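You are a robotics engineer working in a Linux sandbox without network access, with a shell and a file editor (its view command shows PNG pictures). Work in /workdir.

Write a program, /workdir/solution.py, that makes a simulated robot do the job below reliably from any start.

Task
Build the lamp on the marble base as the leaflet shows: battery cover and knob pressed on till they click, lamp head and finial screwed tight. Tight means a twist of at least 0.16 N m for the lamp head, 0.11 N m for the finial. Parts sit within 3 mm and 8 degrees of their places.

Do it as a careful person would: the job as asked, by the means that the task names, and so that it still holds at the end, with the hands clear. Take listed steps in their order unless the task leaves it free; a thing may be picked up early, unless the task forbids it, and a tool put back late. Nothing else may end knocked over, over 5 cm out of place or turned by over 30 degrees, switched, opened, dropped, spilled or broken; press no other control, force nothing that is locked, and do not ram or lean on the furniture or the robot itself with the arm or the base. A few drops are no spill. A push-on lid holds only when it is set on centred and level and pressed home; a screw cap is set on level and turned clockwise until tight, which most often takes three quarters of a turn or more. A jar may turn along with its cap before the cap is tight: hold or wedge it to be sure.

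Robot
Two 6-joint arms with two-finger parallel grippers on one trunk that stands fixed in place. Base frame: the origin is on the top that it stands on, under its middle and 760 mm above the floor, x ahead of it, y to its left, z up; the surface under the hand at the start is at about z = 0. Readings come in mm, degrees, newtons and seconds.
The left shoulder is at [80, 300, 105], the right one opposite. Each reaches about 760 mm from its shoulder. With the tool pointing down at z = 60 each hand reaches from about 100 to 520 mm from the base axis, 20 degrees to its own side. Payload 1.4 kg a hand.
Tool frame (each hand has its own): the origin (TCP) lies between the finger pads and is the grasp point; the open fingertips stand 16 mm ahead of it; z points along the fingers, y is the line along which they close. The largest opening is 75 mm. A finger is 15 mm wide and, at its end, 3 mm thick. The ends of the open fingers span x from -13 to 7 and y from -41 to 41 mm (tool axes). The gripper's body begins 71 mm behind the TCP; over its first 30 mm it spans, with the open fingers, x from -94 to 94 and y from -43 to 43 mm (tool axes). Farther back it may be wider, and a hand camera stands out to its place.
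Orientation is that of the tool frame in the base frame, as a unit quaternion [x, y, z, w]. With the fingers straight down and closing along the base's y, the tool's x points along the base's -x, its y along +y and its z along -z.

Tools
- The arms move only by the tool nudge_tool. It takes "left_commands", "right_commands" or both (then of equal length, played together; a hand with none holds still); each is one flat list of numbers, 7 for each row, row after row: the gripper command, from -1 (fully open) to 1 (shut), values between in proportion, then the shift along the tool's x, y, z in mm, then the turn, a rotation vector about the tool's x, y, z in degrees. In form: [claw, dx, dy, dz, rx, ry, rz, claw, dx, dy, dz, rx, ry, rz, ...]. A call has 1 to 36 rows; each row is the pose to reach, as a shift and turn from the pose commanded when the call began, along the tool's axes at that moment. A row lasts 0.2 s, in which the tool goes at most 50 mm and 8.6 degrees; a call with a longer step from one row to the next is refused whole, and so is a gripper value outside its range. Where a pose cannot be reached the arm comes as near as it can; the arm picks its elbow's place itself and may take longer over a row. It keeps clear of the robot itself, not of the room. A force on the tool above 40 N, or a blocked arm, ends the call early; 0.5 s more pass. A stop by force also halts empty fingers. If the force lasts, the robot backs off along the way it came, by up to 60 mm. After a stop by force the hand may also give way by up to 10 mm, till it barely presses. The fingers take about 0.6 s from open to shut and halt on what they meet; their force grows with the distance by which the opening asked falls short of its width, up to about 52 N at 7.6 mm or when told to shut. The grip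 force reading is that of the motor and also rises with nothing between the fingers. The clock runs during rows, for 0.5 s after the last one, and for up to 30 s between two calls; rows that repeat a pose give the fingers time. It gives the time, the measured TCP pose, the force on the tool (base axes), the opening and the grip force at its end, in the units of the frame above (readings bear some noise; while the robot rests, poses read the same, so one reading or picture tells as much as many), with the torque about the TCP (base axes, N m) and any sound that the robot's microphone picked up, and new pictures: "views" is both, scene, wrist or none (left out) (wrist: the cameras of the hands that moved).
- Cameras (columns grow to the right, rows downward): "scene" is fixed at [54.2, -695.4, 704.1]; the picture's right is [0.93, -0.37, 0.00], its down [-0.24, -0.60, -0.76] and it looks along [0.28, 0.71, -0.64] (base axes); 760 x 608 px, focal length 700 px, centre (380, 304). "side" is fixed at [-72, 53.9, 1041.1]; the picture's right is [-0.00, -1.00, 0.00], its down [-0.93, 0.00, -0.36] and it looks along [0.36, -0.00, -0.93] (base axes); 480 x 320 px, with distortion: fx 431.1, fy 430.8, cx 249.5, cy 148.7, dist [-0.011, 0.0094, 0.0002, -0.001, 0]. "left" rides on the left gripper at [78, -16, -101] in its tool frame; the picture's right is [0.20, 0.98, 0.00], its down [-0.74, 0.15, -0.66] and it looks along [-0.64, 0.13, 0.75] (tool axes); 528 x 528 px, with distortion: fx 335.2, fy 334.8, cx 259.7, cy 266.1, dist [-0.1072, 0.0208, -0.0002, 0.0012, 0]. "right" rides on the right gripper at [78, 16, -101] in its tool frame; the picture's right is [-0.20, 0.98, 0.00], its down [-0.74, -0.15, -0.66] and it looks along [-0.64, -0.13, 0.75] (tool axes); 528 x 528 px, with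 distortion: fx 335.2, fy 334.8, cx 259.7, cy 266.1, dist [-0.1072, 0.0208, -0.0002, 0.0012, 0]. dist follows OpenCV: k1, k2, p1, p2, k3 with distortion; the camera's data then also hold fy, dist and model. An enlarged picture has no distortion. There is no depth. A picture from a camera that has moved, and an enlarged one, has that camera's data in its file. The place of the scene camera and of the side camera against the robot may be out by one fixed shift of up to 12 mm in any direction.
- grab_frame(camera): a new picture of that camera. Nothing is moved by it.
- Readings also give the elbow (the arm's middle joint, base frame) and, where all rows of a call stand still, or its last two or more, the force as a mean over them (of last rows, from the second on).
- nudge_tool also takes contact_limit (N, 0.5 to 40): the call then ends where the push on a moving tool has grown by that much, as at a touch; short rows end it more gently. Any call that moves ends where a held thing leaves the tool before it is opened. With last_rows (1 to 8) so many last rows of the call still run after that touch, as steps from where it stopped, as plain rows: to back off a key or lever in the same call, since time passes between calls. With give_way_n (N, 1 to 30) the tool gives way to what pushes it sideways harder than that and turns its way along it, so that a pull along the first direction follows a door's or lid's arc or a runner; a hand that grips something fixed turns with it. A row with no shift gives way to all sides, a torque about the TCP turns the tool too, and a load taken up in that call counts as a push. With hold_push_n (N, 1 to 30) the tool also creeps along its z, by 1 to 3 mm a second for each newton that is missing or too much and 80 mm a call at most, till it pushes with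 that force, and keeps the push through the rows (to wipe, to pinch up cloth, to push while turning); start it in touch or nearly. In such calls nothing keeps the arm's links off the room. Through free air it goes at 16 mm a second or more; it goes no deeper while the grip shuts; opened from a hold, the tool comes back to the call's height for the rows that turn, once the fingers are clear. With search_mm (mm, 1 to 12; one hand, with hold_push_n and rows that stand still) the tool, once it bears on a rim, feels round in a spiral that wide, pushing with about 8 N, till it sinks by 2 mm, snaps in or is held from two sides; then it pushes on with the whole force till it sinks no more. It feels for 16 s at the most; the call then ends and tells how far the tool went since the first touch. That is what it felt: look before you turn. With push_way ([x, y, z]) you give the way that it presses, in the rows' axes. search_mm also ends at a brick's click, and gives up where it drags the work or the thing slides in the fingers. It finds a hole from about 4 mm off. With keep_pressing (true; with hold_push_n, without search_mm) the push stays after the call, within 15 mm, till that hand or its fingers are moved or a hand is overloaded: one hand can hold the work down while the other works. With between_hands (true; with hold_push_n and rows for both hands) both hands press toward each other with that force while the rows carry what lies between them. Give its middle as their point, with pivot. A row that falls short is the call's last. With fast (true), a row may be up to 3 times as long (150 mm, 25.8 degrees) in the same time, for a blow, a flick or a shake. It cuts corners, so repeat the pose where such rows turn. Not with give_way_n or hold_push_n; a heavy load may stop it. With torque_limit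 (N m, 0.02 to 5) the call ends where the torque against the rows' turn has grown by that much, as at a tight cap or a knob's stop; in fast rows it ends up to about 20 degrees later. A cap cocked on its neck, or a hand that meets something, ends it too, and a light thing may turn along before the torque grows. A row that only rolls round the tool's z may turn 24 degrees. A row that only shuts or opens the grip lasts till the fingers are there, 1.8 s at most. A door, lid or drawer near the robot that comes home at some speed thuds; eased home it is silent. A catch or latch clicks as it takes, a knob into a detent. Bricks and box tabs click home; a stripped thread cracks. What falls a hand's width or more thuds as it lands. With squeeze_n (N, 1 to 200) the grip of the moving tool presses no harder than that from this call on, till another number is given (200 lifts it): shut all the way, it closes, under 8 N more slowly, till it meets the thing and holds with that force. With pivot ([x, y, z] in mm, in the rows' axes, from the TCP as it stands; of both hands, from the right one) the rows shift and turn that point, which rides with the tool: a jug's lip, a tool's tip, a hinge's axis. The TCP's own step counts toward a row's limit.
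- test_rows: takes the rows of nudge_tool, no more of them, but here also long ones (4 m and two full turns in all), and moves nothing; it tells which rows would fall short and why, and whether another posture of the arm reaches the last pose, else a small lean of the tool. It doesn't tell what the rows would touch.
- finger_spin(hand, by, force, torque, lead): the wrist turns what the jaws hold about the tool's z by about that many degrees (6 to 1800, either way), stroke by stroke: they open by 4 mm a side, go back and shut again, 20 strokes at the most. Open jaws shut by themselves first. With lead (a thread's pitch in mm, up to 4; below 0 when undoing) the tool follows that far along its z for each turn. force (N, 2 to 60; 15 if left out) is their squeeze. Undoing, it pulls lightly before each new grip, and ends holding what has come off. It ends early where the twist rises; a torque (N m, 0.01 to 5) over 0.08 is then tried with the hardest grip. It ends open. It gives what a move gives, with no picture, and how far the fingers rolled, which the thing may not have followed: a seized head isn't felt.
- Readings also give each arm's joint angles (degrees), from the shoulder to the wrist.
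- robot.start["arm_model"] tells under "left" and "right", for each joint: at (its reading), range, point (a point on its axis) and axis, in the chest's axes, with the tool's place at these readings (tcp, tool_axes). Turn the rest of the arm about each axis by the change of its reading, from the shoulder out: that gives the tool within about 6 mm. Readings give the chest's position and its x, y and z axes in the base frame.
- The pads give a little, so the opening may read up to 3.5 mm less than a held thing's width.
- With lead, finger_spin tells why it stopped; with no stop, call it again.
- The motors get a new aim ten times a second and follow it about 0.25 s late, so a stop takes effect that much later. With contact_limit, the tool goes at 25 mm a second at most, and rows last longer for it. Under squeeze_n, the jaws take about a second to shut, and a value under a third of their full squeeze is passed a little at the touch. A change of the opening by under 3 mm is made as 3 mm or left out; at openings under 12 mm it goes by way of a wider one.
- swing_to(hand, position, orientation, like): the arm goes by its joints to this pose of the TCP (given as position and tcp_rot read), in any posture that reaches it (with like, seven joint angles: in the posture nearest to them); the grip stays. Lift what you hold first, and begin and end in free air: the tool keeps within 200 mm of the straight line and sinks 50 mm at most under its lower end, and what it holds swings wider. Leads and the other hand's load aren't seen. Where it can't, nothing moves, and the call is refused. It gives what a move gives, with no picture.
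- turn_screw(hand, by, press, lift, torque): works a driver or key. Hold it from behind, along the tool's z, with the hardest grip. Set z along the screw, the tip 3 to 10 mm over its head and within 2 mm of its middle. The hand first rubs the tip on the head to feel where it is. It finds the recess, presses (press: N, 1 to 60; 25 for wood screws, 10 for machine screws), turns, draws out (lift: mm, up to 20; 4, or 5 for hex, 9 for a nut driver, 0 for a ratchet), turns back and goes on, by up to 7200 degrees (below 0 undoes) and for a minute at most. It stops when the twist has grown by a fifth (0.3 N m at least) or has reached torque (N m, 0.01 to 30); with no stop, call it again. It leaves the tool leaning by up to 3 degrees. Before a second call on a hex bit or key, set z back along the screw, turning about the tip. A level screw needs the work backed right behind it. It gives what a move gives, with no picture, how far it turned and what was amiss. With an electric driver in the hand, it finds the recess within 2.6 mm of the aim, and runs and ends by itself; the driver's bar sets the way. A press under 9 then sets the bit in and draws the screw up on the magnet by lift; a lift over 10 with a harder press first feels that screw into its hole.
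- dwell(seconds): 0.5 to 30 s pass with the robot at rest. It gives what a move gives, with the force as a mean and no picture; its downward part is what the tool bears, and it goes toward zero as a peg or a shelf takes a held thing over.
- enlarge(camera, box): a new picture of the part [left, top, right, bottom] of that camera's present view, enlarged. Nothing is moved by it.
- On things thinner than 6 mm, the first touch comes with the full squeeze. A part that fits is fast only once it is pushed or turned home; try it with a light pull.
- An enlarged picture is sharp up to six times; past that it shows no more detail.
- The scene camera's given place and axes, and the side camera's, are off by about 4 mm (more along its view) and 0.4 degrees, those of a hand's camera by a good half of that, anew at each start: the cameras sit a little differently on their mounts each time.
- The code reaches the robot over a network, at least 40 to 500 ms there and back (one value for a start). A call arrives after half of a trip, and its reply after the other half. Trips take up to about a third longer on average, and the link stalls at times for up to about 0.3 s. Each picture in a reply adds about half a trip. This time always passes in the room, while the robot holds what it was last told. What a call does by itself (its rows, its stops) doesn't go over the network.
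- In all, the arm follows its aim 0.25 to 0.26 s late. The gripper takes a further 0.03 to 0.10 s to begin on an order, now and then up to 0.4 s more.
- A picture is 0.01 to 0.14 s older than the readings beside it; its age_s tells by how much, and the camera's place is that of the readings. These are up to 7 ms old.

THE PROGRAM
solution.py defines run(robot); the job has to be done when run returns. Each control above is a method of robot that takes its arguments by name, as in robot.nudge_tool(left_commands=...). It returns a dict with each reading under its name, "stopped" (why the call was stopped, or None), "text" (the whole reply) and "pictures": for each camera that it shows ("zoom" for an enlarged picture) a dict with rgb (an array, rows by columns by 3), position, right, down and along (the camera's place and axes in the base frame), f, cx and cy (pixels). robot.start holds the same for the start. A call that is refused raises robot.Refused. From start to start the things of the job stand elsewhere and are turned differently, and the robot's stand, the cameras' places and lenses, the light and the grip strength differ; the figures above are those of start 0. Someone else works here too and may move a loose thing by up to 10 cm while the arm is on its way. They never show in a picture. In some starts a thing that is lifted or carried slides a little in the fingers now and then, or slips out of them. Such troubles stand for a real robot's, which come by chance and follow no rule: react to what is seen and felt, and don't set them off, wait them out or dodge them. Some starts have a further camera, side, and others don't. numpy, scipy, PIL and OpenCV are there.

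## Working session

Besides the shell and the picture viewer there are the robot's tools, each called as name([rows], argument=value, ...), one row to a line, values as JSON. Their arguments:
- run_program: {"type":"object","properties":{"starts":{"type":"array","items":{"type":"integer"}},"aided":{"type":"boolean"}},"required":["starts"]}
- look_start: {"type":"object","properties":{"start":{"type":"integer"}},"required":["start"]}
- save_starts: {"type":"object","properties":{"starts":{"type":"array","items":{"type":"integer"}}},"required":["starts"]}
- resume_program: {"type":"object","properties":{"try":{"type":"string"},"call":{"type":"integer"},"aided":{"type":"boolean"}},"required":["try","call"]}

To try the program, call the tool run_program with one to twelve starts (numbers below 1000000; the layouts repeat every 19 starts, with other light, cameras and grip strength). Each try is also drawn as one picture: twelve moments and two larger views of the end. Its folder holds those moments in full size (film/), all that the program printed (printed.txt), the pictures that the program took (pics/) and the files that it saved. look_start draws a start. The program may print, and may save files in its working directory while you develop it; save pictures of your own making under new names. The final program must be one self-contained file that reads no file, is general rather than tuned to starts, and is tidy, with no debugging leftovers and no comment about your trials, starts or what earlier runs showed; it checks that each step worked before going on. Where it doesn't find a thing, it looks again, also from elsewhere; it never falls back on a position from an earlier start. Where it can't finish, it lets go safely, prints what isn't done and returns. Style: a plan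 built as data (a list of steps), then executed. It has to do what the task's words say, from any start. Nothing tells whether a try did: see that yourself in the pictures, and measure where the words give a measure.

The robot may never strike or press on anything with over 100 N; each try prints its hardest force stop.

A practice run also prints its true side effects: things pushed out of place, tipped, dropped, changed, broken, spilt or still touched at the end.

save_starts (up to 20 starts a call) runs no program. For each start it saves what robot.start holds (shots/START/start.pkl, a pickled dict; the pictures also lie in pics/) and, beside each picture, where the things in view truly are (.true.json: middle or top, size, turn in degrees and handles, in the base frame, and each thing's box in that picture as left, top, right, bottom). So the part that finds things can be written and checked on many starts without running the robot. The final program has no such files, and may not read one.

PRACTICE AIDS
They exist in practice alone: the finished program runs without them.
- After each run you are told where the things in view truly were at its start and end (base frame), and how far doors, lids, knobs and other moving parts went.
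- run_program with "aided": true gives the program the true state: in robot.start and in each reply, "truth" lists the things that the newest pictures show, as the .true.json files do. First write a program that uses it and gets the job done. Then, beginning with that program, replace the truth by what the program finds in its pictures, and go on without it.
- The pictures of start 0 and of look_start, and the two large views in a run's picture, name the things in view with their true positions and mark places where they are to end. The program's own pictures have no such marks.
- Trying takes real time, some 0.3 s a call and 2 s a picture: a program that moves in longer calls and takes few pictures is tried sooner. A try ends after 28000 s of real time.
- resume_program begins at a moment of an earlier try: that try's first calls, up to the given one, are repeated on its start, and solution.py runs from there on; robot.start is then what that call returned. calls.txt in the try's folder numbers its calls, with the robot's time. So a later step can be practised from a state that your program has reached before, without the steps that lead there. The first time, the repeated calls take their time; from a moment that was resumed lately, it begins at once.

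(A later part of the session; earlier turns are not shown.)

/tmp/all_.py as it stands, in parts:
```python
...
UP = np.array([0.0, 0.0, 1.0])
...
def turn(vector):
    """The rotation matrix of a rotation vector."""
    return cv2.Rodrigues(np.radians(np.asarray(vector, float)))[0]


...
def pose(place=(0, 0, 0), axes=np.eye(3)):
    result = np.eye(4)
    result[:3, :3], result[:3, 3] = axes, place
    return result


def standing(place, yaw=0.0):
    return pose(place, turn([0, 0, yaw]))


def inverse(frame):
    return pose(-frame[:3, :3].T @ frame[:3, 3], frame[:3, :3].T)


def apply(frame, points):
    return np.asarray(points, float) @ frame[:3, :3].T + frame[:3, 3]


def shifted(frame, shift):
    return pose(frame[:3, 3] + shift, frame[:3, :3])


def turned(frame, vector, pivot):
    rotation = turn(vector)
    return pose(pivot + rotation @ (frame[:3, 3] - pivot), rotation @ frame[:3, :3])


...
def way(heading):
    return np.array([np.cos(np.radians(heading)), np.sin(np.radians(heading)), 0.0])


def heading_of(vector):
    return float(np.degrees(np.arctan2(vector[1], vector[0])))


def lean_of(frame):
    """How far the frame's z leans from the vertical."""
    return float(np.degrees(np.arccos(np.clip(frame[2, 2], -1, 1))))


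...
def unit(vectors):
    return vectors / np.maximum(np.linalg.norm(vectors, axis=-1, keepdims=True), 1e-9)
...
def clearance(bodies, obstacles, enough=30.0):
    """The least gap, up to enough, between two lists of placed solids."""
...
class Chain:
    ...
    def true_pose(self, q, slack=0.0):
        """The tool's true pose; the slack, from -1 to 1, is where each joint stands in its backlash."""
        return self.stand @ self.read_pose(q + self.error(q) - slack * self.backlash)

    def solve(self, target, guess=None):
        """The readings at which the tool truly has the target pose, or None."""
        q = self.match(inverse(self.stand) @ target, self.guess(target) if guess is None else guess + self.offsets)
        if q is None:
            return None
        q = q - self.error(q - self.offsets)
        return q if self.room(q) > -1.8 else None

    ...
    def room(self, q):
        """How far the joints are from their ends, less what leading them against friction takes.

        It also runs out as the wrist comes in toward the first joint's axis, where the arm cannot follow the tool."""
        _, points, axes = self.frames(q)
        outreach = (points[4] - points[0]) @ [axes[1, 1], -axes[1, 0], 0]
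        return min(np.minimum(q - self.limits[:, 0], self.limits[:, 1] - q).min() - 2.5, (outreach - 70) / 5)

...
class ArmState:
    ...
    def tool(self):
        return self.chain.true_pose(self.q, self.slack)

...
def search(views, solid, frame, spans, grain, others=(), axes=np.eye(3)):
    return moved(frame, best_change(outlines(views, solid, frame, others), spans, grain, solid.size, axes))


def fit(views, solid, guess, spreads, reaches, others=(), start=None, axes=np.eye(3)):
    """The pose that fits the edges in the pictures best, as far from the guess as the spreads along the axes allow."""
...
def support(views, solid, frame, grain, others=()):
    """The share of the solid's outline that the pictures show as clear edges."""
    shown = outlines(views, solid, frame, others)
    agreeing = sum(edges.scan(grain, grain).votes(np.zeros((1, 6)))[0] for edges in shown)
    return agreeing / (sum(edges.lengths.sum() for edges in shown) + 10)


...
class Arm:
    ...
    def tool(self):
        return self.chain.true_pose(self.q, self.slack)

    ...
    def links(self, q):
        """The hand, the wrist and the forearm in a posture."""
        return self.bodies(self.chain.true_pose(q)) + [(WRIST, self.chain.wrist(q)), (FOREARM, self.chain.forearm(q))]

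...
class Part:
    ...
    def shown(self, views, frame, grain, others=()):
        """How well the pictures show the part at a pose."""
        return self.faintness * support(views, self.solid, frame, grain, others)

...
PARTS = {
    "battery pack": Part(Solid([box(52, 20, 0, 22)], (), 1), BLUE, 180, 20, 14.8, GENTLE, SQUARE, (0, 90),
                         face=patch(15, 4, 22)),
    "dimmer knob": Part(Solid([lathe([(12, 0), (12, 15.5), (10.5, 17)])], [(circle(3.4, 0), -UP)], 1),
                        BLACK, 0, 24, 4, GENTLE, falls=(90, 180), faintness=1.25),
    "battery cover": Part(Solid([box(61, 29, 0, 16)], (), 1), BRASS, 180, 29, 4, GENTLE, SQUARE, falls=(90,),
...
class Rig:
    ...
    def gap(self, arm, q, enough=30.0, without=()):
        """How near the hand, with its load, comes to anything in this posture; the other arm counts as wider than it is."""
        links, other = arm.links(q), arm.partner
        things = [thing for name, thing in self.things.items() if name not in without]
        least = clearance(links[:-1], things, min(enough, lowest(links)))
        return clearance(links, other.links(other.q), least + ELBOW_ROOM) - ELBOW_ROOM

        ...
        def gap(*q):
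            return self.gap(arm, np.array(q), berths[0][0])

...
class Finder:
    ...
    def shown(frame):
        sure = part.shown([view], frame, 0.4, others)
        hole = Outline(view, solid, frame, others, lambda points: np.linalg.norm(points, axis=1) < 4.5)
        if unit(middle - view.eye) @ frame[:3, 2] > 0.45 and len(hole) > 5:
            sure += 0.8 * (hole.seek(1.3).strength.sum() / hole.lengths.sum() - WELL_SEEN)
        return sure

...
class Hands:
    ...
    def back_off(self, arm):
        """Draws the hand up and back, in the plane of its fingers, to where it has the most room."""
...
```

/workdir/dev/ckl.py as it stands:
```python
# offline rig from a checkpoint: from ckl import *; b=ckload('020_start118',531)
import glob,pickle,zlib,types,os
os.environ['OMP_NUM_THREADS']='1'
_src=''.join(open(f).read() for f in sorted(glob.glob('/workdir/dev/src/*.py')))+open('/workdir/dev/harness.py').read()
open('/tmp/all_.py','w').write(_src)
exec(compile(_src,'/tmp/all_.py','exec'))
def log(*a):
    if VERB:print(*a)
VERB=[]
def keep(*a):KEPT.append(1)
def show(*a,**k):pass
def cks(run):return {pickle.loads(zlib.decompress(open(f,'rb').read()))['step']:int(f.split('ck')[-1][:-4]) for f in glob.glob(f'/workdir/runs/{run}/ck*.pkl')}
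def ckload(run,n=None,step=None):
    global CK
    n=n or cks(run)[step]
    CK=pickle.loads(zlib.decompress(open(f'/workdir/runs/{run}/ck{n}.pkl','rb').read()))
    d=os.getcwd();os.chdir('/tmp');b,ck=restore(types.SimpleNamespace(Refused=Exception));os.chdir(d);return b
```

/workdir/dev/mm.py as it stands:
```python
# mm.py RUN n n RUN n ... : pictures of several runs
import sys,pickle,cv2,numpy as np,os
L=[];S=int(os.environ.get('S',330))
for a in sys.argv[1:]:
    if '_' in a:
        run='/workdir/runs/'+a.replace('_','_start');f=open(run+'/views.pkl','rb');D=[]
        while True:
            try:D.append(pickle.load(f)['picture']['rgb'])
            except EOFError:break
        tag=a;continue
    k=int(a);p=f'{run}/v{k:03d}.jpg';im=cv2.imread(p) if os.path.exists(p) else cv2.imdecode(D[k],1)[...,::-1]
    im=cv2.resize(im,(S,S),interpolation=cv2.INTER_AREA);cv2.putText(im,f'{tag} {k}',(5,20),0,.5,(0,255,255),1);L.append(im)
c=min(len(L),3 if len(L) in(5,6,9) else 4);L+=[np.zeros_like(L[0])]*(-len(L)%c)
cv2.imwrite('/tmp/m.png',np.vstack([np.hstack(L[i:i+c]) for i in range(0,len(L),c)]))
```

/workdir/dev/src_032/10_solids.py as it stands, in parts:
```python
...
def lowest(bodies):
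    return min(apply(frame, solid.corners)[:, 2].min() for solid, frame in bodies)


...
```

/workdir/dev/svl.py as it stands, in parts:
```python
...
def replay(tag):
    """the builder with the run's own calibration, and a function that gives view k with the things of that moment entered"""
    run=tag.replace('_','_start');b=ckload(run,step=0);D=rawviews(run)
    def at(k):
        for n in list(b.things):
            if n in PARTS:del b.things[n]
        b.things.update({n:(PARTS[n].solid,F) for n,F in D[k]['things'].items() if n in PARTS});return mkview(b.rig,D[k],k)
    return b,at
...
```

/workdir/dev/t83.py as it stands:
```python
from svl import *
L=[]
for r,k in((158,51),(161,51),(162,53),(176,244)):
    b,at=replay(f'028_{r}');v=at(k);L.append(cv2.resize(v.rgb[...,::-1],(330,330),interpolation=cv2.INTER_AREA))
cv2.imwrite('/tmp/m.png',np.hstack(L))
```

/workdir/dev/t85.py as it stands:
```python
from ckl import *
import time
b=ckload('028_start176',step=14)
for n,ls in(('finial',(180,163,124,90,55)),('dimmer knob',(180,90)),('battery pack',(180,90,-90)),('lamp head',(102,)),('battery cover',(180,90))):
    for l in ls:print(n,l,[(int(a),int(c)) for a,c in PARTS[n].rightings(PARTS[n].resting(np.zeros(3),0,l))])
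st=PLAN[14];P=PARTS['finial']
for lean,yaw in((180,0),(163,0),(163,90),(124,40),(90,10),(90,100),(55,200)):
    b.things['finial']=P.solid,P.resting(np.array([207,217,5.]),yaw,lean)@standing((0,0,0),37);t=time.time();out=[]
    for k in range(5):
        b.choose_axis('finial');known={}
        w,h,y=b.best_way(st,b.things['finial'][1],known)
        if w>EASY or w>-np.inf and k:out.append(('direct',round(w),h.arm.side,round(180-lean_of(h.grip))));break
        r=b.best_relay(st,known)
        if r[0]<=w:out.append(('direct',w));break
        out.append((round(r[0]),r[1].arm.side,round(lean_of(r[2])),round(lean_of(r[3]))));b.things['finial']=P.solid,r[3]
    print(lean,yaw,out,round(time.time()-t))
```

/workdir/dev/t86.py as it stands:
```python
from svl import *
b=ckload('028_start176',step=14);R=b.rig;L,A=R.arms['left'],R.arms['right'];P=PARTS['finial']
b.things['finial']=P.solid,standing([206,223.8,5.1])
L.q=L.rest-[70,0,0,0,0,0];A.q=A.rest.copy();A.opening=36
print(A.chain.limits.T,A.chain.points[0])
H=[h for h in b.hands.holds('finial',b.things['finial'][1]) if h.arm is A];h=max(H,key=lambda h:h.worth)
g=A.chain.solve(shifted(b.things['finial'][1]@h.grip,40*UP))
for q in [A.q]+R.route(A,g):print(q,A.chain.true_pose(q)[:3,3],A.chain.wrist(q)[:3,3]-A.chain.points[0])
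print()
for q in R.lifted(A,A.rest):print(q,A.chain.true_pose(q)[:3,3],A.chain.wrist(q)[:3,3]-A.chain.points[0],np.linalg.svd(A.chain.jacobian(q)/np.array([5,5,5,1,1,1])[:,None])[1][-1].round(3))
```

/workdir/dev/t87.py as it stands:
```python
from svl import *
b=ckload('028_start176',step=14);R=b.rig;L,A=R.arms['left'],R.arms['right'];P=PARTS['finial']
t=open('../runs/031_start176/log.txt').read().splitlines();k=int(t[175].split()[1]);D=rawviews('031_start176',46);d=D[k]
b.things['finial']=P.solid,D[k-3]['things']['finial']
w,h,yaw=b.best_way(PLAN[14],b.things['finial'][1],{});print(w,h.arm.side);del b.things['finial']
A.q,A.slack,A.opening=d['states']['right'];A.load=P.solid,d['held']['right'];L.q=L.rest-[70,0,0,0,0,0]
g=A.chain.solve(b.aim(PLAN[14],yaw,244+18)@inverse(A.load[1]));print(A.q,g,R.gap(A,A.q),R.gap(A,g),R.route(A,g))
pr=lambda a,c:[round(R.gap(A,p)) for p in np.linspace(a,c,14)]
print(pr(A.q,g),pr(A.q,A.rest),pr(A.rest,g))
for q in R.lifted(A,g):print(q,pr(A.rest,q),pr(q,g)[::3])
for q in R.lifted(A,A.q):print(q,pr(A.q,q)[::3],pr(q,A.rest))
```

```bash
cd /workdir/dev; ls -ld --time-style=+%H:%M ../runs/029* ../runs/030* ../runs/031* t83.py t85.py t86.py t87.py src_032 | awk '{print $6,$7}' | tr '\n' ' '; echo
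n=$(grep -n -m1 TROUBLE ../runs/032_start178/log.txt | cut -d: -f1); sed -n "$((n-14)),$((n+14))p" ../runs/032_start178/log.txt | grep -v 'tap\|settle' | cut -c1-200; echo; grep -n 'TROUBLE\|found clear\|  way \|locate clear\|inspect clear\|HALT' ../runs/032_start186/log.txt | cut -c1-150 | tail -32
```

```text
14:22 ../runs/029_start176 15:26 ../runs/030_start176 17:08 ../runs/031_start176 17:21 src_032 12:19 t83.py 12:22 t85.py 14:23 t86.py 17:09 t87.py 
  picture 85 right
    cameras [-0.64  0.16 -0.12] [-0.    0.36 -0.28] [np.float64(0.68), np.float64(0.68)]
    cameras [-0.64  0.16 -0.12] [-0.    0.36 -0.28] [np.float64(0.68), np.float64(0.68)]
    sight [-0.28 -0.06  0.07] [-0.08  0.03  0.03] support [0.75 0.73] off [  0.13   0.47 162.52] lean 1.9 [84, 85]
    lamp seen 0.74
   send right 24 552.0 [383.42  53.86  92.22] lag [ 0.11 -1.58  0.71 -0.37  0.88  0.39] F [3.3, 4.4, -0.9] 43.2  
     follow short [ 0.    0.09 -0.21 -0.61  0.13 -0.41] ways [ 0. -1.  1. -1.  1.  1.] weight 1.43
    lowered [ 1.81  0.45 41.02] wanted [ 0.  0. 42.]
    weight column foot 1.43
   fingers right 553.6 51.1 0.1 [383.17  53.9   92.07]  
   send right 8 556.0 [349.8   18.27 112.26] lag [ 0.85 -4.15  5.79 -4.28  0.62  1.29] F [2.9, 2.2, 0.4] 51.1  
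   HALT right 556.0 [349.8   18.27 112.26] F [2.9, 2.2, 0.4] 51.1 did not arrive
   swing 556.9 [-0.09  0.06 -0.08 -0.02  0.1   0.  ]
   swing 557.8 [ 0.09  0.08 -0.04  0.07 -0.   -0.1 ]
TROUBLE the right arm did not arrive ['    self.halt("did not arrive")', '  File "solution.py", line 746, in halt']
  picture 86 right
  picture 87 left
    cameras [-0.06 -1.31 -0.05] [-0.63  0.1  -0.47] [np.float64(0.64), np.float64(0.64)]
    cameras [-0.06 -1.31 -0.05] [-0.63  0.1  -0.47] [np.float64(0.64), np.float64(0.64)]
    sight [0.28 0.42 0.01] [0.04 0.08 0.  ] support [0.63 0.  ] off [ 0.27  0.42 32.01] lean 0.1 [86, 87]
    lamp seen 0.69
TROUBLE no grip reaches the column foot on the lamp ['    self.attempt(step)', '  File "solution.py", line 2244, in attempt']
  picture 88 right
  picture 89 left
    cameras [-0.06 -1.3  -0.06] [-0.64  0.11 -0.47] [np.float64(0.64), np.float64(0.64)]
    cameras [-0.06 -1.3  -0.06] [-0.64  0.11 -0.47] [np.float64(0.64), np.float64(0.64)]
    sight [0.27 0.41 0.02] [0.05 0.08 0.  ] support [0.63 0.  ] off [ 0.26  0.41 32.02] lean 0.1 [88, 89]
    lamp seen 0.69
TROUBLE no grip reaches the column foot on the lamp ['    self.attempt(step)', '  File "solution.py", line 2244, in attempt']

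281:  way -14.716887225083006 ('left', 22, np.float64(-4.8)) relay -inf []
383:  way -17.587335022973758 ('left', 22, np.float64(-5.3)) relay -inf []
585:  way -10.648142203717109 ('right', 40, np.float64(-5.5)) relay -inf []
683:  way -12.875760041546876 ('right', 40, np.float64(-7.4)) relay -inf []
688:    locate clear block [0.77 3.42 1.59] [-0.    0.    0.82] support 0.8 0.18
697:    locate clear block [0.84 1.47 0.09] [ 0.   -0.   -0.28] support 0.8 0.3
706:    inspect clear block [-0.46 -0.36  0.27] [-0.13 -0.14  0.  ] held y 0.12 support 0.71
709:   HALT right 635.1 [275.07 -99.2  121.06] F [-1.2, -0.5, 0.0] 1.8 stopped in row 9 (right hand): the held thing left the tool
712:TROUBLE the right arm stopped in row 9 (right hand): the held thing left the tool ['    self.halt(self.reply["stopped"].split(";")[0])', '  File "
733:  found clear block [ 274.83 -114.38    9.  ] 6 15 0.42
734:  way -10.658087354058711 ('right', 40, np.float64(-5.2)) relay -inf []
739:    locate clear block [1.23 1.16 0.4 ] [-0.    0.   -0.33] support 0.22 0.21
740:TROUBLE the clear block is not where it was ['    tool = self.locate(arm, name, 7) @ hold.grip', '  File "solution.py", line 1771, in locate']
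756:  found clear block [ 272.99 -115.04    8.87] -2 20 0.43
757:  way -11.438879442466716 ('right', 40, np.float64(-6.0)) relay -inf []
763:    locate clear block [0.93 1.78 1.81] [-0.   0.   0.6] support 0.3 0.18
769:    locate clear block [ 1.11 -0.48  0.5 ] [-0.   -0.    0.51] support 0.27 0.18
770:TROUBLE the clear block is not where it was ['    if arm.settle(self.locate(arm, name, 2) @ hold.grip, PAD, (1.3, 1.2, 1.5, 2)) > 3:', '  File "so
840:  found clear block [ 446.75 -614.15    5.12] 22 18 0.53
841:  way -inf None relay -inf []
842:TROUBLE no grip takes the clear block to its seat ['    hold, yaw = self.fetch(step)', '  File "solution.py", line 1986, in fetch']
944:  found clear block [ 456.46 -579.26    0.6 ] 17 0 0.35
945:TROUBLE the clear block is not in sight ['    self.attempt(step)', '  File "solution.py", line 2229, in attempt']
970:  found clear block [ 442.38 -509.1     0.16] 36 1 0.5
971:  way -inf None relay -inf []
972:TROUBLE no grip takes the clear block to its seat ['    hold, yaw = self.fetch(step)', '  File "solution.py", line 1986, in fetch']
1078:  found clear block [ 456.5  -632.59    0.26] 2 1 0.4
1079:TROUBLE the clear block is not in sight ['    self.attempt(step)', '  File "solution.py", line 2229, in attempt']
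1104:  found clear block [ 273.72 -115.77   10.  ] 7 12 0.44
1105:  way -12.015280336268283 ('right', 40, np.float64(-6.6)) relay -inf []
1112:    locate clear block [0.6  4.38 2.22] [-0.    0.   -2.38] support 0.07 0.11
1113:TROUBLE the clear block is not where it was ['    tool = self.locate(arm, name, 7) @ hold.grip', '  File "solution.py", line 1771, in locate']
```

```bash
cd /workdir/dev; sed -n 724,770p ../runs/032_start186/log.txt | grep picture | tr '\n' ' '; k=$(sed -n 738p ../runs/032_start186/log.txt | awk '{print $2}'); S=380 python3 mm.py 032_186 $((k-3)) $((k-2)) $k 032_178 86; grep -h 'TROUBLE\|HALT' ../runs/032_start179/log.txt ../runs/032_start180/log.txt ../runs/032_start184/log.txt -n | grep -v torque | cut -c1-120
```

```text
  picture 99 right   picture 100 right   picture 101 right   picture 102 right   picture 103 right   picture 104 right   picture 105 right   picture 106 right   picture 107 right   picture 108 right 378:TROUBLE the dimmer knob is not where it was ['    tool = self.locate(arm, name, 7) @ hold.grip', '  File "solution.p
534:   HALT left 464.4 [420.32  -5.84  89.98] F [-3.8, 9.3, -4.5] 30.8 did not arrive
537:TROUBLE the left arm did not arrive ['    self.halt("did not arrive")', '  File "solution.py", line 746, in halt']
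540:   HALT left 469.2 [426.95 -34.06 107.89] F [2.7, 6.6, -0.9] 30.8 did not arrive
543:TROUBLE the left arm did not arrive ['    self.halt("did not arrive")', '  File "solution.py", line 746, in halt']
558:TROUBLE the dimmer knob is not where it was ['    tool = self.locate(arm, name, 7) @ hold.grip', '  File "solution.p
742:TROUBLE the column foot is not where it was ['    if arm.settle(self.locate(arm, name, 2) @ hold.grip, PAD, (1.3, 1.
1294:TROUBLE the fingers do not get to the red bead ['    self.straddle(name, hold)', '  File "solution.py", line 1811, 
481:TROUBLE the battery cover does not go home ['    self.press(arm, step, yaw)', '  File "solution.py", line 2110, in p
538:TROUBLE the column foot is not where it was ['    tool = self.locate(arm, name, 7) @ hold.grip', '  File "solution.p
```

View /tmp/m.png

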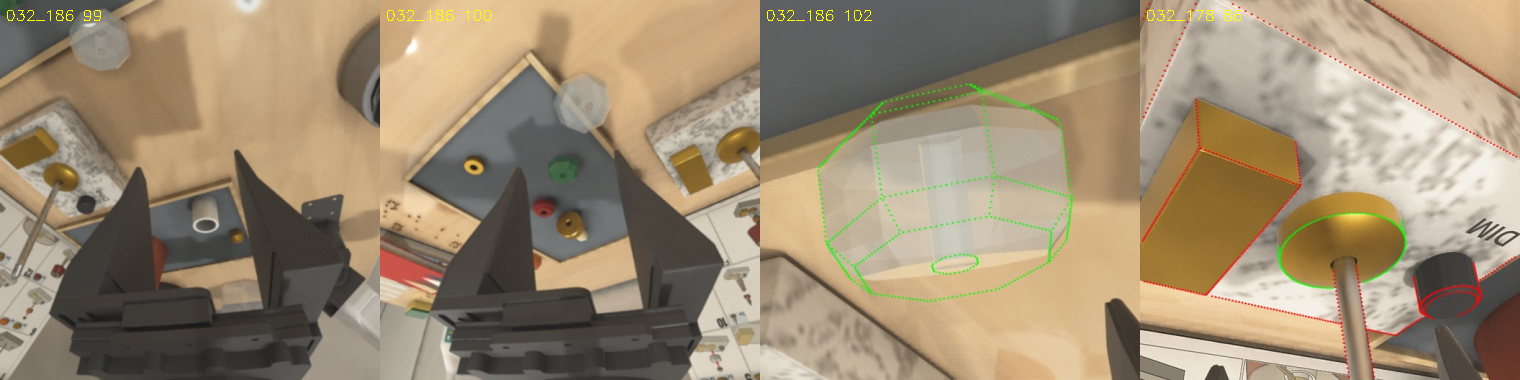

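```bash
cd /workdir/dev; sed -n '372,560p' ../runs/032_start179/log.txt | grep -v 'tap\|settle\|cameras\|follow short\|lamp seen\|send left 4 \|picture\|swing' | cut -c1-175 | tail -38; cat > t87.py <<'E'
from svl import *
b,at=replay('032_178');R=b.rig;L,A=R.arms['left'],R.arms['right']
v=at(86)
for s,a in R.arms.items():a.q,a.slack,a.opening=v.d['states'][s]
print(A.q,L.q,R.gap(A,A.q),clearance(A.links(A.q),L.links(L.q),300),A.chain.room(A.q))
q=A.q+[0.85,-4.15,5.79,-4.28,0.62,1.29];print(A.chain.true_pose(q)[:3,3],A.tool()[:3,3],clearance(A.links(q),L.links(L.q),300),[(n,round(clearance(A.links(q),[t],80))) for n,t in b.things.items() if clearance(A.links(q),[t],80)<60])
E
python3 t87.py
```

```text
    locate dimmer knob [ 0.25 -0.37  0.78] [-0. -0. -0.] support 0.44 0.18
   send left 8 383.5 [346.75 257.02  28.72] lag [ 0.42  1.11  0.81 -0.73  0.07 -0.05] F [0.5, 0.4, 2.1] 48.1  
    landed 24 -0.4
    locate dimmer knob [0.23 0.57 0.37] [-0. -0. -0.] support 0.51 0.09
   fingers left 398.7 23.0 27.5 [348.05 256.88  26.93]  
   send left 7 400.8 [348.22 256.5   65.92] lag [-0.11 -1.08 -1.2   0.69 -0.08  0.  ] F [0.8, 0.6, -2.4] 23.0  
    inspect dimmer knob [-0.68  0.55 -0.26] [-0.05 -2.76 -0.  ] held y -0.5 support 0.44
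   send left 36 412.1 [445.23 109.94 167.97] lag [13.47 17.05 -6.99  1.78  1.67 17.16] F [-5.0, 1.6, -3.3] 23.0  
   send left 11 414.9 [418.63   9.11  80.41] lag [ 0.42  1.45 -0.58  0.59  0.69  0.55] F [-4.5, 4.8, -2.0] 23.0  
    watch [ 75.77 -26.21 147.11  10.41 144.39  31.59] [-301.65  -92.5    35.27] shows 68.98297235844258
   send right 28 429.3 [232.27 -65.34 117.8 ] lag [-0.2   0.3   0.75 -1.26  0.06  0.59] F [-1.0, -0.9, 0.5] 75.1  
    sight [ 0.79  0.39 -1.94] [-0.18  0.21 -0.  ] support [0.68 0.68] off [ 3.88  0.69 58.14] lean 0.5 [66, 67]
   send left 6 432.3 [412.27   6.86  64.46] lag [-0.08 -1.9   0.53 -0.67  0.3  -0.24] F [2.2, -2.8, 0.2] 23.0  
    sight [-3.93 -1.66  0.46] [-0.64  0.86  0.02] support [0.67 0.44] off [-3.78 -1.87 45.48] lean 0.4 [68, 69]
    sight [-0.31  0.07  0.06] [-0.22  0.45 -0.02] support [0.43 0.66] off [-0.02  0.33 44.99] lean 0.4 [70, 71]
    sight [-0.48  0.32  0.33] [ 0.54 -0.26 -0.02] support [0.66 0.46] off [-0.02  0.42 39.2 ] lean 1.1 [72, 73]
   send left 9 453.9 [418.54  10.1   54.72] lag [-0.24 -0.39 -0.02 -0.2  -0.92 -0.81] F [0.3, -1.1, 2.1] 23.0  
    sight [ 0.5  -0.18 -0.19] [ 0.18 -0.47 -0.03] support [0.29 0.58] off [-0.08  0.81 33.14] lean 1.5 [74, 75]
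   send left 5 456.5 [417.85   9.16  54.45] lag [-0.48  0.    1.28 -1.19 -0.74 -0.89] F [3.3, -3.2, 5.0] 23.0  
    lowered [-0.9  -0.57  0.88] wanted [0. 0. 0.]
   fingers left 458.3 23.0 43.6 [418.28   9.4   54.35]  
   send left 9 460.8 [418.16   9.76  53.37] lag [-0.01  0.04  0.08 -0.16 -0.24  0.06] F [-0.4, -0.4, 4.2] 23.0  [('heard', 'snap')]
    press 14 snap
    weight dimmer knob 0.61
   fingers left 462.0 30.8 0.1 [418.17   9.74  53.61]  
   send left 8 464.4 [420.32  -5.84  89.98] lag [ 1.36  1.19 -1.49  4.4  -1.48  0.63] F [-3.8, 9.3, -4.5] 30.8  
   HALT left 464.4 [420.32  -5.84  89.98] F [-3.8, 9.3, -4.5] 30.8 did not arrive
TROUBLE the left arm did not arrive ['    self.halt("did not arrive")', '  File "solution.py", line 746, in halt']
   fingers left 467.1 30.8 0.1 [422.19  -6.3   90.47]  
   send left 7 469.2 [426.95 -34.06 107.89] lag [ 2.95  1.3  -1.39  6.69 -3.24  0.33] F [2.7, 6.6, -0.9] 30.8  
   HALT left 469.2 [426.95 -34.06 107.89] F [2.7, 6.6, -0.9] 30.8 did not arrive
TROUBLE the left arm did not arrive ['    self.halt("did not arrive")', '  File "solution.py", line 746, in halt']
   fingers left 472.0 31.3 2.3 [436.64 -25.88 107.87]  
   send left 12 475.2 [399.15   3.9  367.36] lag [-0.43 -1.73  0.84 -0.78 -0.32 -0.5 ] F [1.5, -2.2, 2.4] 30.8  
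    sight [ 1.57 -0.39 -0.06] [-0.14  0.17 -0.  ] support [0.73 0.56] off [ 1.59 -0.3  31.94] lean 0.2 [76, 77]
   send left 12 480.7 [418.86   7.88  87.27] lag [-0.22  1.23  0.35  1.41 -0.47 -0.61] F [-2.1, 1.3, 0.6] 47.8  
    locate dimmer knob [-0.24 -0.31 -0.14] [ 0. -0.  0.] support 0.03 0.09
TROUBLE the dimmer knob is not where it was ['    tool = self.locate(arm, name, 7) @ hold.grip', '  File "solution.py", line 1771, in locate']
[45.69 14.93 93.91 40.8  91.61  4.  ] [  5.87  -7.13  67.96  81.29  53.31 -42.5 ] 19.737026490032854 92.1551166914374 44.704955233112415
[340.01  15.78 114.05] [350.13  18.65 112.52] 93.27322600986052 [('base', 30), ('battery pack', 42), ('battery cover', 36), ('column foot', 35)]
```

```bash
cd /workdir/dev; cat src/25_hand.py | head -40; cat > t87.py <<'E'
from svl import *
b,at=replay('032_179');R=b.rig;L,A=R.arms['left'],R.arms['right']
at(76);T=dict(b.things);v=at(75);b.things.update(T)
for s,a in R.arms.items():a.q,a.slack,a.opening=v.d['states'][s]
L.opening=30.8;t=L.tool();print('base',b.things['base'][1][:3,3],'q',L.q,'tool',t[:3,3],'z',t[:3,2],'y',t[:3,1],'partner',clearance(L.links(L.q),A.links(A.q),300))
def fol(way,pace):
    print([(L.chain.true_pose(q)[:3,3].round(),round(R.gap(L,q))) for q in way]);print(L.chain.true_pose(way[-1]-[1.36,1.19,-1.49,4.4,-1.48,.63]+[0,-1.2,1,-.9,0,0])[:3,3])
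L.follow=fol;b.hands.back_off(L)
print([round(clearance([x],[b.things['base']],60)) for x in L.links(L.q)],apply(inverse(t)@b.things['base'][1],[[0,0,z] for z in (100,130,170)]))
E
python3 t87.py; grep -n '46[0-9]\.[0-9] s\|47[0-5]\.[0-9] s' ../runs/032_start179/calls.txt | tr '\n' ' '; ls ../runs/032_start179/film
```

```text
# ---------------------------------------------------------------- the hand's shape

PAD = np.array([0.0, 0.0, 9.0])
TIP_CORNERS = np.array([[6.5, 0, 16], [-5, 0, 16]])
FINGER_OUTLINE = [(6.5, 16, 3), (-5, 16, 3), (-52, -32, 19), (-60, -58, 27), (6.5, -58, 27)]
FINGER_HEEL = [(-50, -32, 19), (-94, -46, 24), (-94, -71, 27), (6.5, -71, 27), (6.5, -50, 25)]
FINGERS = {
    sign: Solid([np.array([[x, sign * y, z] for x, z, thick in outline for y in (0, thick)])
                 for outline in (FINGER_OUTLINE, FINGER_HEEL)], spacing=5)
    for sign in (1, -1)}
PALM = Solid([box(101, 82, -88, -64, (-43.5, 0)), lathe([(29, -195), (29, -88)], 12, (-45, 0))], spacing=10)
CAMERA = Solid([apply(pose([78, 0, -101], turn([0, -40, 0])), box(34, 70, -30, 0)), box(90, 40, -135, -105, (28, 0))],
               spacing=10)
WRIST = Solid([box(60, 62, -205, -133, (-113, 0)), box(85, 90, -272, -195, (-55, 0))], spacing=15)
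FOREARM = Solid([np.array([[x, y, z] for x, z in ((-40, -40), (-40, 40), (50, 95), (290, 40), (290, -40)) for y in (-45, 45)])],
                spacing=20)


@dataclass
class ArmState:
    """What an arm read at one moment."""
    chain: Chain
    q: np.ndarray
    slack: np.ndarray
    opening: float

    def tool(self):
        return self.chain.true_pose(self.q, self.slack)

    def bodies(self):
        return hand_bodies(self.tool(), self.opening) + [(WRIST, self.chain.wrist(self.q))]


def hand_bodies(tool, opening):
    return [(PALM, tool)] + [(FINGERS[sign], tool @ pose([0, sign * opening / 2, 0])) for sign in FINGERS]
base [413.97 -42.3    0.  ] q [39.47 46.8  52.1  75.   98.41 77.6 ] tool [418.54  10.1   54.72] z [ 0.08  0.11 -0.99] y [-0.67  0.75  0.03] partner 69.05124129595467
[(array([414.,   6.,  65.]), 3), (array([409.,   2.,  76.]), 3), (array([405.,  -2.,  86.]), -2), (array([400.,  -7.,  97.]), -7)]
[421.14  -4.13 104.23]
[15, 7, 6, 9, 32, 60] [[  32.06  -34.69  -50.85]
 [  28.22  -33.81  -80.59]
 [  23.08  -32.64 -120.24]]
206:206 460.8 s nudge_tool 207:207 462.0 s nudge_tool 208:208 464.4 s nudge_tool 209:209 465.2 s swing_to 210:210 466.1 s swing_to 211:211 467.1 s nudge_tool 212:212 469.2 s nudge_tool 213:213 470.1 s swing_to 214:214 470.9 s swing_to 215:215 472.0 s nudge_tool 216:216 475.2 s nudge_tool 217:217 475.3 s enlarge 218:218 475.5 s enlarge 677:677 1461.1 s nudge_tool 678:678 1462.5 s nudge_tool 679:679 1465.6 s nudge_tool 680:680 1471.7 s nudge_tool 681:681 1472.9 s nudge_tool 00_0s.png
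01_52s.png
02_117s.png
03_218s.png
04_340s.png
05_555s.png
06_766s.png
07_1051s.png
08_1323s.png
09_1633s.png
10_1909s.png
11_2331s.png
```

```bash
cd /workdir/dev; cat > t87.py <<'E'
from svl import *
b,at=replay('032_178');R=b.rig;L,A=R.arms['left'],R.arms['right']
c=ckload('032_start178',step=3);print(c.rig.arms['right'].lag)
v=at(85);q0=v.d['states']['right'][0];t=A.chain.true_pose(q0);print(180-lean_of(t))
v=at(86);q=v.d['states']['right'][0];print(q,180-lean_of(A.chain.true_pose(q)))
for lean in(0,1.5):
    s=pose([383.17,53.9,92.07],turn(lean*t[:3,1])@t[:3,:3]);qs=A.chain.solve(s);back=unit(np.cross(UP,s[:3,1]))
    print('start',qs,180-lean_of(s),[(A.chain.solve(shifted(s,r*UP+d*back))-q,shifted(s,r*UP+d*back)[:3,3]) for r,d in((20,50),)])
E
python3 t87.py; grep -h -A2 'weight \(column\|clear\|first\|amber\)' ../runs/032_start1*/log.txt | grep 'send' | sed 's/.*lag//' | cut -c1-70 | sort -k4 | head -60 | awk 'NR%4==0'
```

```text
[[-0.05  0.05  0.33 -0.    0.23 -0.09]
 [-0.03 -0.21  0.07 -0.02 -0.13 -0.1 ]]
33.98386181543245
[45.69 14.93 93.91 40.8  91.61  4.  ] 32.84127422595262
start [45.59 25.21 84.94 38.33 91.27  2.97] 33.98386181543245 [(array([ 0.3 , -1.29,  2.15, -2.01, -0.11, -0.69]), array([347.48,  18.88, 112.07]))]
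start [45.55 26.53 82.45 41.   91.16  2.96] 32.48445523607404 [(array([ 0.26, -0.04,  0.01,  0.38, -0.24, -0.71]), array([347.48,  18.88, 112.07]))]
 [-0.46 -1.47  1.21  0.67 -0.89 -0.5 ] F [2.4, 1.9, 0.4] 49.1  
 [ 0.03 -1.69  0.79 -0.67  0.07  0.09] F [2.0, 3.5, 0.3] 50.8  
 [ 0.53 -0.85  0.88  0.75  0.76  0.58] F [3.0, -1.0, 1.4] 49.0  
 [-0.75 -1.14  1.07  0.91 -1.04 -1.11] F [2.1, 2.5, 0.2] 31.0  
 [ 0.55 -1.35  0.97  0.93  0.76  0.9 ] F [3.0, 1.9, 0.6] 49.0  
 [-0.52 -1.49  0.95  1.04 -0.64 -0.81] F [2.5, 3.0, 0.3] 50.8  
 [ 0.6  -1.61  1.13  0.8   0.9   0.85] F [2.4, 2.2, 0.7] 31.0  
 [ 0.52 -1.63  1.17  0.61  0.94  0.76] F [2.7, 2.5, 1.2] 54.7  
 [-0.55 -1.34  0.55  1.25 -0.86 -0.41] F [2.0, 2.2, 0.0] 30.8  
 [ 0.55 -1.64  1.42  0.56  0.89  0.88] F [3.0, 2.2, 0.6] 50.8  
 [ 0.02 -0.88 -1.22  0.71  0.12  0.02] F [0.6, 0.2, -2.2] 30.9  
```

```bash
cd /workdir/dev; F='tap\|settle\|cameras\|follow short\|lamp seen\|send\|picture\|swing\|review\|cover left\|cover right\|weight'; sed -n '558,640p' ../runs/032_start179/log.txt | grep -v "$F" | cut -c1-140 | head -14; echo 184; sed -n '440,540p' ../runs/032_start184/log.txt | grep -v "$F" | cut -c1-140; echo 180; sed -n '1262,1294p' ../runs/032_start180/log.txt | grep -v 'tap\|follow\|review\|picture' | cut -c1-120 | tail -12; for r in 171 177 179 181 184; do grep -B2 'TROUBLE.*not where it was' ../runs/032_start$r/log.txt | grep -v 'TROUBLE\|^--' | tr -s ' ' | tr '\n' ' ' | cut -c1-420; echo; done
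```

```text
TROUBLE the dimmer knob is not where it was ['    tool = self.locate(arm, name, 7) @ hold.grip', '  File "solution.py", line 1771, in locate
    sight [ 3.16 -0.1  -0.04] [0.08 0.22 0.  ] support [0.72 0.61] off [ 3.16  0.07 31.96] lean 0.2 [80, 81]
    locate dimmer knob [-3.2  -2.33  0.66] [0. 0. 0.] support 0.64 0.19
    landed 24 2.4
    locate dimmer knob [2.07 1.47 1.03] [-0. -0. -0.] support 0.75 0.44
   fingers left 503.6 23.0 21.7 [415.92  15.28  52.33]  
    watch [ 76.54 -26.22 147.3   10.51 145.29  31.8 ] [-306.44  -92.67   48.18] shows 17.087646254989426
    lowered [ 2.44 -0.73  1.57] wanted [0. 0. 0.]
   fingers left 508.9 23.0 45.1 [416.09  15.48  52.16]  
    press 14 snap
   fingers left 512.8 31.1 0.1 [416.03  15.53  51.85]  
    sight [ 0.91 -0.47 -0.08] [0.12 0.05 0.  ] support [0.73 0.73] off [ 0.93 -0.42 31.92] lean 0.1 [85, 86]
    CHECK dimmer knob [ 0.93 -0.42 -0.08] 0.1
CHECKPOINT 240 next step 2 [] wall 2060 cpu 241
184
    sight [-0.38  0.2  -0.56] [0.29 0.35 0.28] support [0.72 0.63] off [-0.47 -0.   35.5 ] lean 1.0 [70, 71]
    lowered [ 0.64 -1.21  3.83] wanted [0. 0. 4.]
   fingers right 438.4 28.5 44.2 [ 397.81 -138.84   53.68]  
    press 14 
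    press 24 
    press 34 
    press 42 
TROUBLE the battery cover does not go home ['    self.press(arm, step, yaw)', '  File "solution.py", line 2110, in press']
   fingers right 450.5 28.5 44.5 [ 397.89 -138.62   51.33]  
   fingers right 452.7 36.5 0.1 [ 397.56 -139.14   51.6 ]  snap
   fingers right 455.8 36.5 0.0 [ 373.09 -142.34   90.49]  
    sight [-0.07 -0.4  -0.13] [ 0.4   0.11 -0.67] support [0.64 0.76] off [-0.12 -0.38 31.87] lean 0.4 [72, 73]
    locate battery cover [1.68 1.58 0.25] [-0.   -0.    0.27] support 0.78 0.51
    landed 24 2.5
    locate battery cover [ 0.69 -0.25  0.68] [0. 0. 1.] support 0.66 0.67
   fingers right 472.9 60.5 22.4 [ 400.45 -143.18   53.43]  
    watch [ 81.95   9.96  94.89  46.6  142.56  55.72] [-296.38   75.06  120.16] shows 30.03638233296664
    lowered [2.48 0.79 0.82] wanted [ 0. -0.  0.]
   fingers right 479.8 60.2 44.4 [ 400.2  -143.14   53.51]  
    press 14 snap
   fingers right 483.5 68.2 0.0 [ 400.17 -143.14   53.22]  
    sight [-0.07  0.02 -0.03] [ 0.15 -0.04 -0.47] support [0.81 0.76] off [-0.06  0.02 31.97] lean 0.2 [77, 78]
    CHECK battery cover [-0.06  0.02 -0.03] 0.2
CHECKPOINT 211 next step 3 [] wall 2032 cpu 238
STEP column foot
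  way -9.361032614489424 ('right', 40, np.float64(-4.8)) relay -inf []
    locate column foot [0.2  0.05 0.  ] [-0.  0. -0.] support 0.0 0.07
TROUBLE the column foot is not where it was ['    tool = self.locate(arm, name, 7) @ hold.grip', '  File "solution.py", line 1771, in locate
180
     settle miss [ 0.73 -0.11  3.7   0.23 -0.7   0.08]
   send right 4 923.7 [ 525.66 -186.97   36.3 ] lag [-0.01  0.87  0.   -0.01  0.   -0.  ] F [-0.3, -0.6, -0.2] 55.8  
     settle miss [-1.21 -0.64 -6.36 -0.08  0.59  0.07]
   send right 4 925.1 [ 518.28 -188.84   23.96] lag [ 0.01  1.29 -1.44  0.49  0.19  0.  ] F [-3.8, -1.0, 0.0] 55.8  
     settle miss [ 6.34  1.27  6.12  0.26 -0.82  0.08]
   send right 4 926.5 [ 526.31 -186.84   31.99] lag [ 0.18  0.03 -0.92 -1.23  0.11 -0.  ] F [-2.2, 0.2, -0.2] 55.8  
     settle miss [-1.89 -0.78 -2.07 -0.13  0.79  0.07]
   send right 4 927.9 [ 523.09 -188.6    28.25] lag [-0.08  0.02 -0.39  0.17 -0.22  0.  ] F [-0.7, 0.4, 0.1] 55.8  
     settle miss [1.41 1.06 1.74 0.27 0.19 0.27]
   send right 4 929.3 [ 528.48 -185.99   34.82] lag [ 0.06 -0.02  0.83  0.04  0.19 -0.  ] F [1.9, 0.3, 1.9] 55.8  
     settle miss [-4.09 -1.66 -4.94 -0.3   1.16  0.  ]
TROUBLE the fingers do not get to the red bead ['    self.straddle(name, hold)', '  File "solution.py", line 1811, in st
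 picture 51 left  locate dimmer knob [ 0.01 0.13 -0.01] [-0. 0. 0.] support 0.0 0.03 

 picture 226 left  locate finial [ 0.05 -0.11 -0.08] [ 0. 0. -0.] support 0.01 0.08 

 picture 57 left  locate dimmer knob [-0.06 -0.96 -0.43] [ 0. 0. -0.] support 0.08 0.08  picture 79 left  locate dimmer knob [-0.24 -0.31 -0.14] [ 0. -0. 0.] support 0.03 0.09  picture 101 right  locate column foot [ 1.19 -0.35 0.28] [-0. 0. -0.] support 0.3 0.25 

 picture 155 right  locate third ring [-0.23 -0.43 0.37] [ 0. -0. -0.] support 0.06 0.06 

 picture 80 right  locate column foot [0.2 0.05 0. ] [-0. 0. -0.] support 0.0 0.07 
```

```bash
cd /workdir/dev; cat src/10_solids.py | sed -n 1,104p | grep -v '^$' | head -95; cat src/50_models.py | grep -v '^$'; cat > t88.py <<'E'
from svl import *
b,at=replay('032_186');P=PARTS['clear block'];so=P.solid
z=at(102);F=b.things['clear block'][1];V=[at(k) for k in(98,99,100)];V2=[at(k) for k in(103,104,105)];Z=[z,at(107),at(108)]
mid=apply(F,so.middle);print(mid,b.things['base'][1][:3,3])
def hyp():
    for lean in(0,15,30,45,60,75,90):
        for h in range(0,360,30 if lean else 360):
            for yaw in(0,15,30):
                e=turned(standing(mid-so.middle,yaw),lean*way(h),mid);yield shifted(e,-lowest([(so,e)])*UP)
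for vs in(V,V2):
    t=time.time();R=[]
    for e in hyp():
        e=search(vs,so,e,[9,9,3,0,0,0],2.);R.append((support(vs,so,e,2.),e))
    R.sort(key=lambda r:-r[0]);print(round(time.time()-t))
    for s,e in R[:6]:
        f=fit(vs,so,e,[3,3,3,10,10,10],[2.5,2,1.5]);print(round(s,2),round(lean_of(e)),'->',round(P.shown(vs,f,1.),2),round(lean_of(f)),round(heading_of(f[:3,2])),apply(f,so.middle),round(lowest([(so,f)]),1),[round(P.shown([v],search([v],so,f,[5,5,0,0,0,0],.5,(),v.pose[:3,:3]),.4),2) for v in Z])
E
python3 t88.py
```

```text
# ---------------------------------------------------------------- solid models
def circle(radius, z, sides=48, centre=(0, 0)):
    angles = 2 * np.pi * np.arange(sides) / sides
    return np.c_[centre[0] + radius * np.cos(angles), centre[1] + radius * np.sin(angles), np.full(sides, z)]
def lathe(profile, sides=48, centre=(0, 0)):
    """The corners of a body turned from (radius, z) pairs."""
    return np.vstack([circle(radius, z, sides, centre) for radius, z in profile])
def oblong(length, width, z, centre=(0, 0)):
    corners = [(1, 1), (-1, 1), (-1, -1), (1, -1)]
    return np.array([[centre[0] + a * length / 2, centre[1] + b * width / 2, z] for a, b in corners])
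def box(length, width, bottom, top, centre=(0, 0)):
    return np.vstack([oblong(length, width, bottom, centre), oblong(length, width, top, centre)])
class Solid:
    """Convex pieces, with sample points on their edges and on the rims of their holes.
    With a window, given by its radius and its height, the first piece is hollow and open at the top."""
    def __init__(self, pieces, rims=(), spacing=1.5, faint_above=np.inf, window=None):
        self.corners, self.window = np.vstack(pieces), window
        self.radius = np.linalg.norm(self.corners[:, :2], axis=1).max()
        self.height = self.corners[:, 2].max()
        self.size = np.linalg.norm(self.corners, axis=1).mean()
        self.faces, edges = [], []
        for corners in pieces:
            hull = ConvexHull(corners)
            self.faces.append(np.unique(hull.equations.round(5), axis=0))
            for face, neighbours in enumerate(hull.neighbors):
                for opposite, other in enumerate(neighbours):
                    normals = hull.equations[[face, other], :3]
                    if other > face and normals[0] @ normals[1] < 0.9999:
                        start, end = corners[np.delete(hull.simplices[face], opposite)]
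                        forward = np.cross(*normals) @ (end - start) > 0
                        edges.append((start, end, *(normals if forward else normals[::-1])))
        for rim, normal in rims:
            for start, end, facing in zip(rim, np.roll(rim, 1, axis=0), np.broadcast_to(normal, rim.shape)):
                edges.append((start, end, facing, np.zeros(3)))
        samples = []
        for start, end, left, right in edges:
            count = max(1, round(np.linalg.norm(end - start) / spacing))
            samples += [(start + (end - start) * (k + 0.5) / count, (end - start) / count, left, right)
                        for k in range(count)]
        self.points, self.runs, self.left, self.right = np.array(samples).transpose(1, 0, 2)
        self.sharp, self.plain = (self.left * self.right).sum(1) < 0.93, self.points[:, 2] < faint_above
        probes = np.vstack([self.corners, self.points])
        self.probes = probes[np.unique(np.rint(probes / 4), axis=0, return_index=True)[1]]
        self.middle = (self.corners.min(0) + self.corners.max(0)) / 2
        self.bound = np.linalg.norm(self.corners - self.middle, axis=1).max()
    def outline(self, eye):
        """The samples that an eye in the solid's own frame sees as edges, and the way that they run."""
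        rays = eye - self.points
        left, right = (rays * self.left).sum(1) > 0, (rays * self.right).sum(1) > 0
        shown = np.flatnonzero(((left != right) | (left & self.sharp)) & self.plain)
        shown = shown[~self.hides(self.points[shown], eye, -0.2)]
        upper = np.where(left & right, self.left[:, 2] >= self.right[:, 2], left)[shown]
        return self.points[shown], self.runs[shown] * np.where(upper, 1, -1)[:, None]
    def hides(self, points, eye, margin):
        """Whether the solid, grown by the margin, lies between each point and the eye."""
        hidden = np.zeros(len(points), bool)
        for faces in self.faces:
            start = points @ faces[:, :3].T + faces[:, 3] - margin
            rate = (eye - points) @ faces[:, :3].T + 1e-9
            crossing = -start / rate
            enters = np.where(rate < 0, crossing, 0).max(1)
            leaves = np.where(rate > 0, crossing, 1).min(1)
            hidden |= np.maximum(enters, 0) < np.minimum(leaves, 1)
            if self.window and faces is self.faces[0] and eye[2] > self.window[1]:
                passing = points + (eye - points) * (self.window[1] - points[:, 2:]) / (eye[2] - points[:, 2:] + 1e-9)
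                hidden &= np.maximum(np.hypot(*passing.T[:2]), np.hypot(*points.T[:2])) > self.window[0]
        return hidden
    def distance(self, points):
        """A lower bound of each point's distance from the solid."""
        return np.min([(points @ faces[:, :3].T + faces[:, 3]).max(1) for faces in self.faces], axis=0)
def lowest(bodies):
    return min(apply(frame, solid.corners)[:, 2].min() for solid, frame in bodies)
def clearance(bodies, obstacles, enough=30.0):
    """The least gap, up to enough, between two lists of placed solids."""
    least = enough
    for (solid, frame), (other, place) in itertools.product(bodies, obstacles):
        if np.linalg.norm(apply(frame, solid.middle) - apply(place, other.middle)) < solid.bound + other.bound + least:
            relative = inverse(place) @ frame
            for first, second, change in ((solid, other, relative), (other, solid, inverse(relative))):
                probes = apply(change, first.probes)
                probes = probes[np.linalg.norm(probes - second.middle, axis=1) < second.bound + max(least, 0)]
                if len(probes):
                    least = min(least, second.distance(probes).min())
    return least
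# ---------------------------------------------------------------- the things on the table
SLAB_TOP, ROD_TOP, WELL, STEM = 32.0, 170.0, (0.0, -52.0), (0.0, 52.0)
BASE = Solid([box(110, 150, 2, SLAB_TOP),
              lathe([(4, SLAB_TOP), (4, ROD_TOP - 2.3), (2.8, ROD_TOP)], 24),
              lathe([(3, SLAB_TOP), (3, SLAB_TOP + 8), (2.5, SLAB_TOP + 8.5)], 16, STEM)],
             [(oblong(54, 22, SLAB_TOP, WELL), UP)], faint_above=ROD_TOP - 3)
TRAY_FLOOR = 5.0
RAILS = [box(330, 6, 0, 11, (0, 117)), box(330, 6, 0, 11, (0, -117)), box(6, 240, 0, 11, (162, 0)),
         box(6, 240, 0, 11, (-162, 0))]
TRAY = Solid(RAILS + [box(329, 239, 0, TRAY_FLOOR)], [(oblong(318, 228, TRAY_FLOOR), UP)], spacing=4)
TRAY_RIM = Solid(RAILS, spacing=4)
TRAY_BESIDE_BASE = {"left": (-40.0, 230.0), "right": (-30.0, -235.0)}
# Room that the hands keep out of: behind the base, where the leaflet leans, and past the trays.
BEHIND_BASE = Solid([np.array([[x, y, z] for x, z in ((132, 0), (400, 0), (400, 290), (305, 290)) for y in (-225, 225)])],
                    spacing=15)
KETTLE_ROOM = np.array([[x, y, z] for x, y in ((58, 190), (85, 165), (460, 165), (460, 400), (0, 400), (15, 280))
                        for z in (0, 270)])
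JUG_ROOM = np.vstack([lathe([(64, 0), (64, 85), (55, 215)], 16, (x, 299)) for x in (-92, -64)])
PAST_TRAY = {"left": Solid([KETTLE_ROOM, JUG_ROOM], spacing=15),
             "right": Solid([box(700, 200, 0, 100, (0, -360))], spacing=15)}
UNSEEN_PARTS = Solid([box(470, 380, 0, 95)], spacing=15)
UNSEEN_LAMP = Solid([lathe([(125, 0), (125, 190)], 12)], spacing=15)
MAST = Solid([lathe([(65, 0), (65, 60)], 12), box(120, 70, 0, 500, (-30, 0))], spacing=15)
ARM_FOOT = Solid([lathe([(73, 0), (73, 145)], 16), box(92, 210, 0, 60)], spacing=10)
[ 272.57 -111.75   21.53] [398.16   5.54   0.  ]
22
0.44 30 -> 0.69 27 95 [ 273.32 -110.96   20.78] -0.3 [np.float64(0.76), np.float64(0.68), np.float64(0.79)]
0.39 30 -> 0.54 26 108 [ 273.13 -111.11   21.05] 0.5 [np.float64(0.31), np.float64(0.28), np.float64(0.2)]
0.39 30 -> 0.63 27 96 [ 273.47 -111.05   20.65] -0.5 [np.float64(0.62), np.float64(0.54), np.float64(0.59)]
0.36 15 -> 0.38 15 78 [ 274.08 -111.6    19.47] 1.5 [np.float64(0.18), np.float64(0.24), np.float64(0.25)]
0.35 30 -> 0.42 28 93 [ 273.32 -111.01   20.18] -0.8 [np.float64(0.54), np.float64(0.38), np.float64(0.47)]
0.35 15 -> 0.39 15 65 [ 274.11 -112.09   20.17] 2.3 [np.float64(0.15), np.float64(0.22), np.float64(0.26)]
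24
0.49 30 -> 0.74 27 95 [ 272.87 -110.93   21.46] 0.3 [np.float64(0.73), np.float64(0.66), np.float64(0.69)]
0.44 30 -> 0.68 27 96 [ 272.9  -111.01   21.31] 0.2 [np.float64(0.66), np.float64(0.6), np.float64(0.5)]
0.41 30 -> 0.47 27 95 [ 273.47 -111.     20.64] -0.1 [np.float64(0.51), np.float64(0.38), np.float64(0.51)]
0.39 30 -> 0.71 27 99 [ 273.21 -111.18   21.15] 0.0 [np.float64(0.58), np.float64(0.56), np.float64(0.44)]
0.39 15 -> 0.7 26 95 [ 272.83 -110.9    21.45] 0.6 [np.float64(0.58), np.float64(0.45), np.float64(0.5)]
0.38 15 -> 0.71 25 94 [ 273.43 -110.77   20.37] -0.4 [np.float64(0.58), np.float64(0.51), np.float64(0.52)]
```

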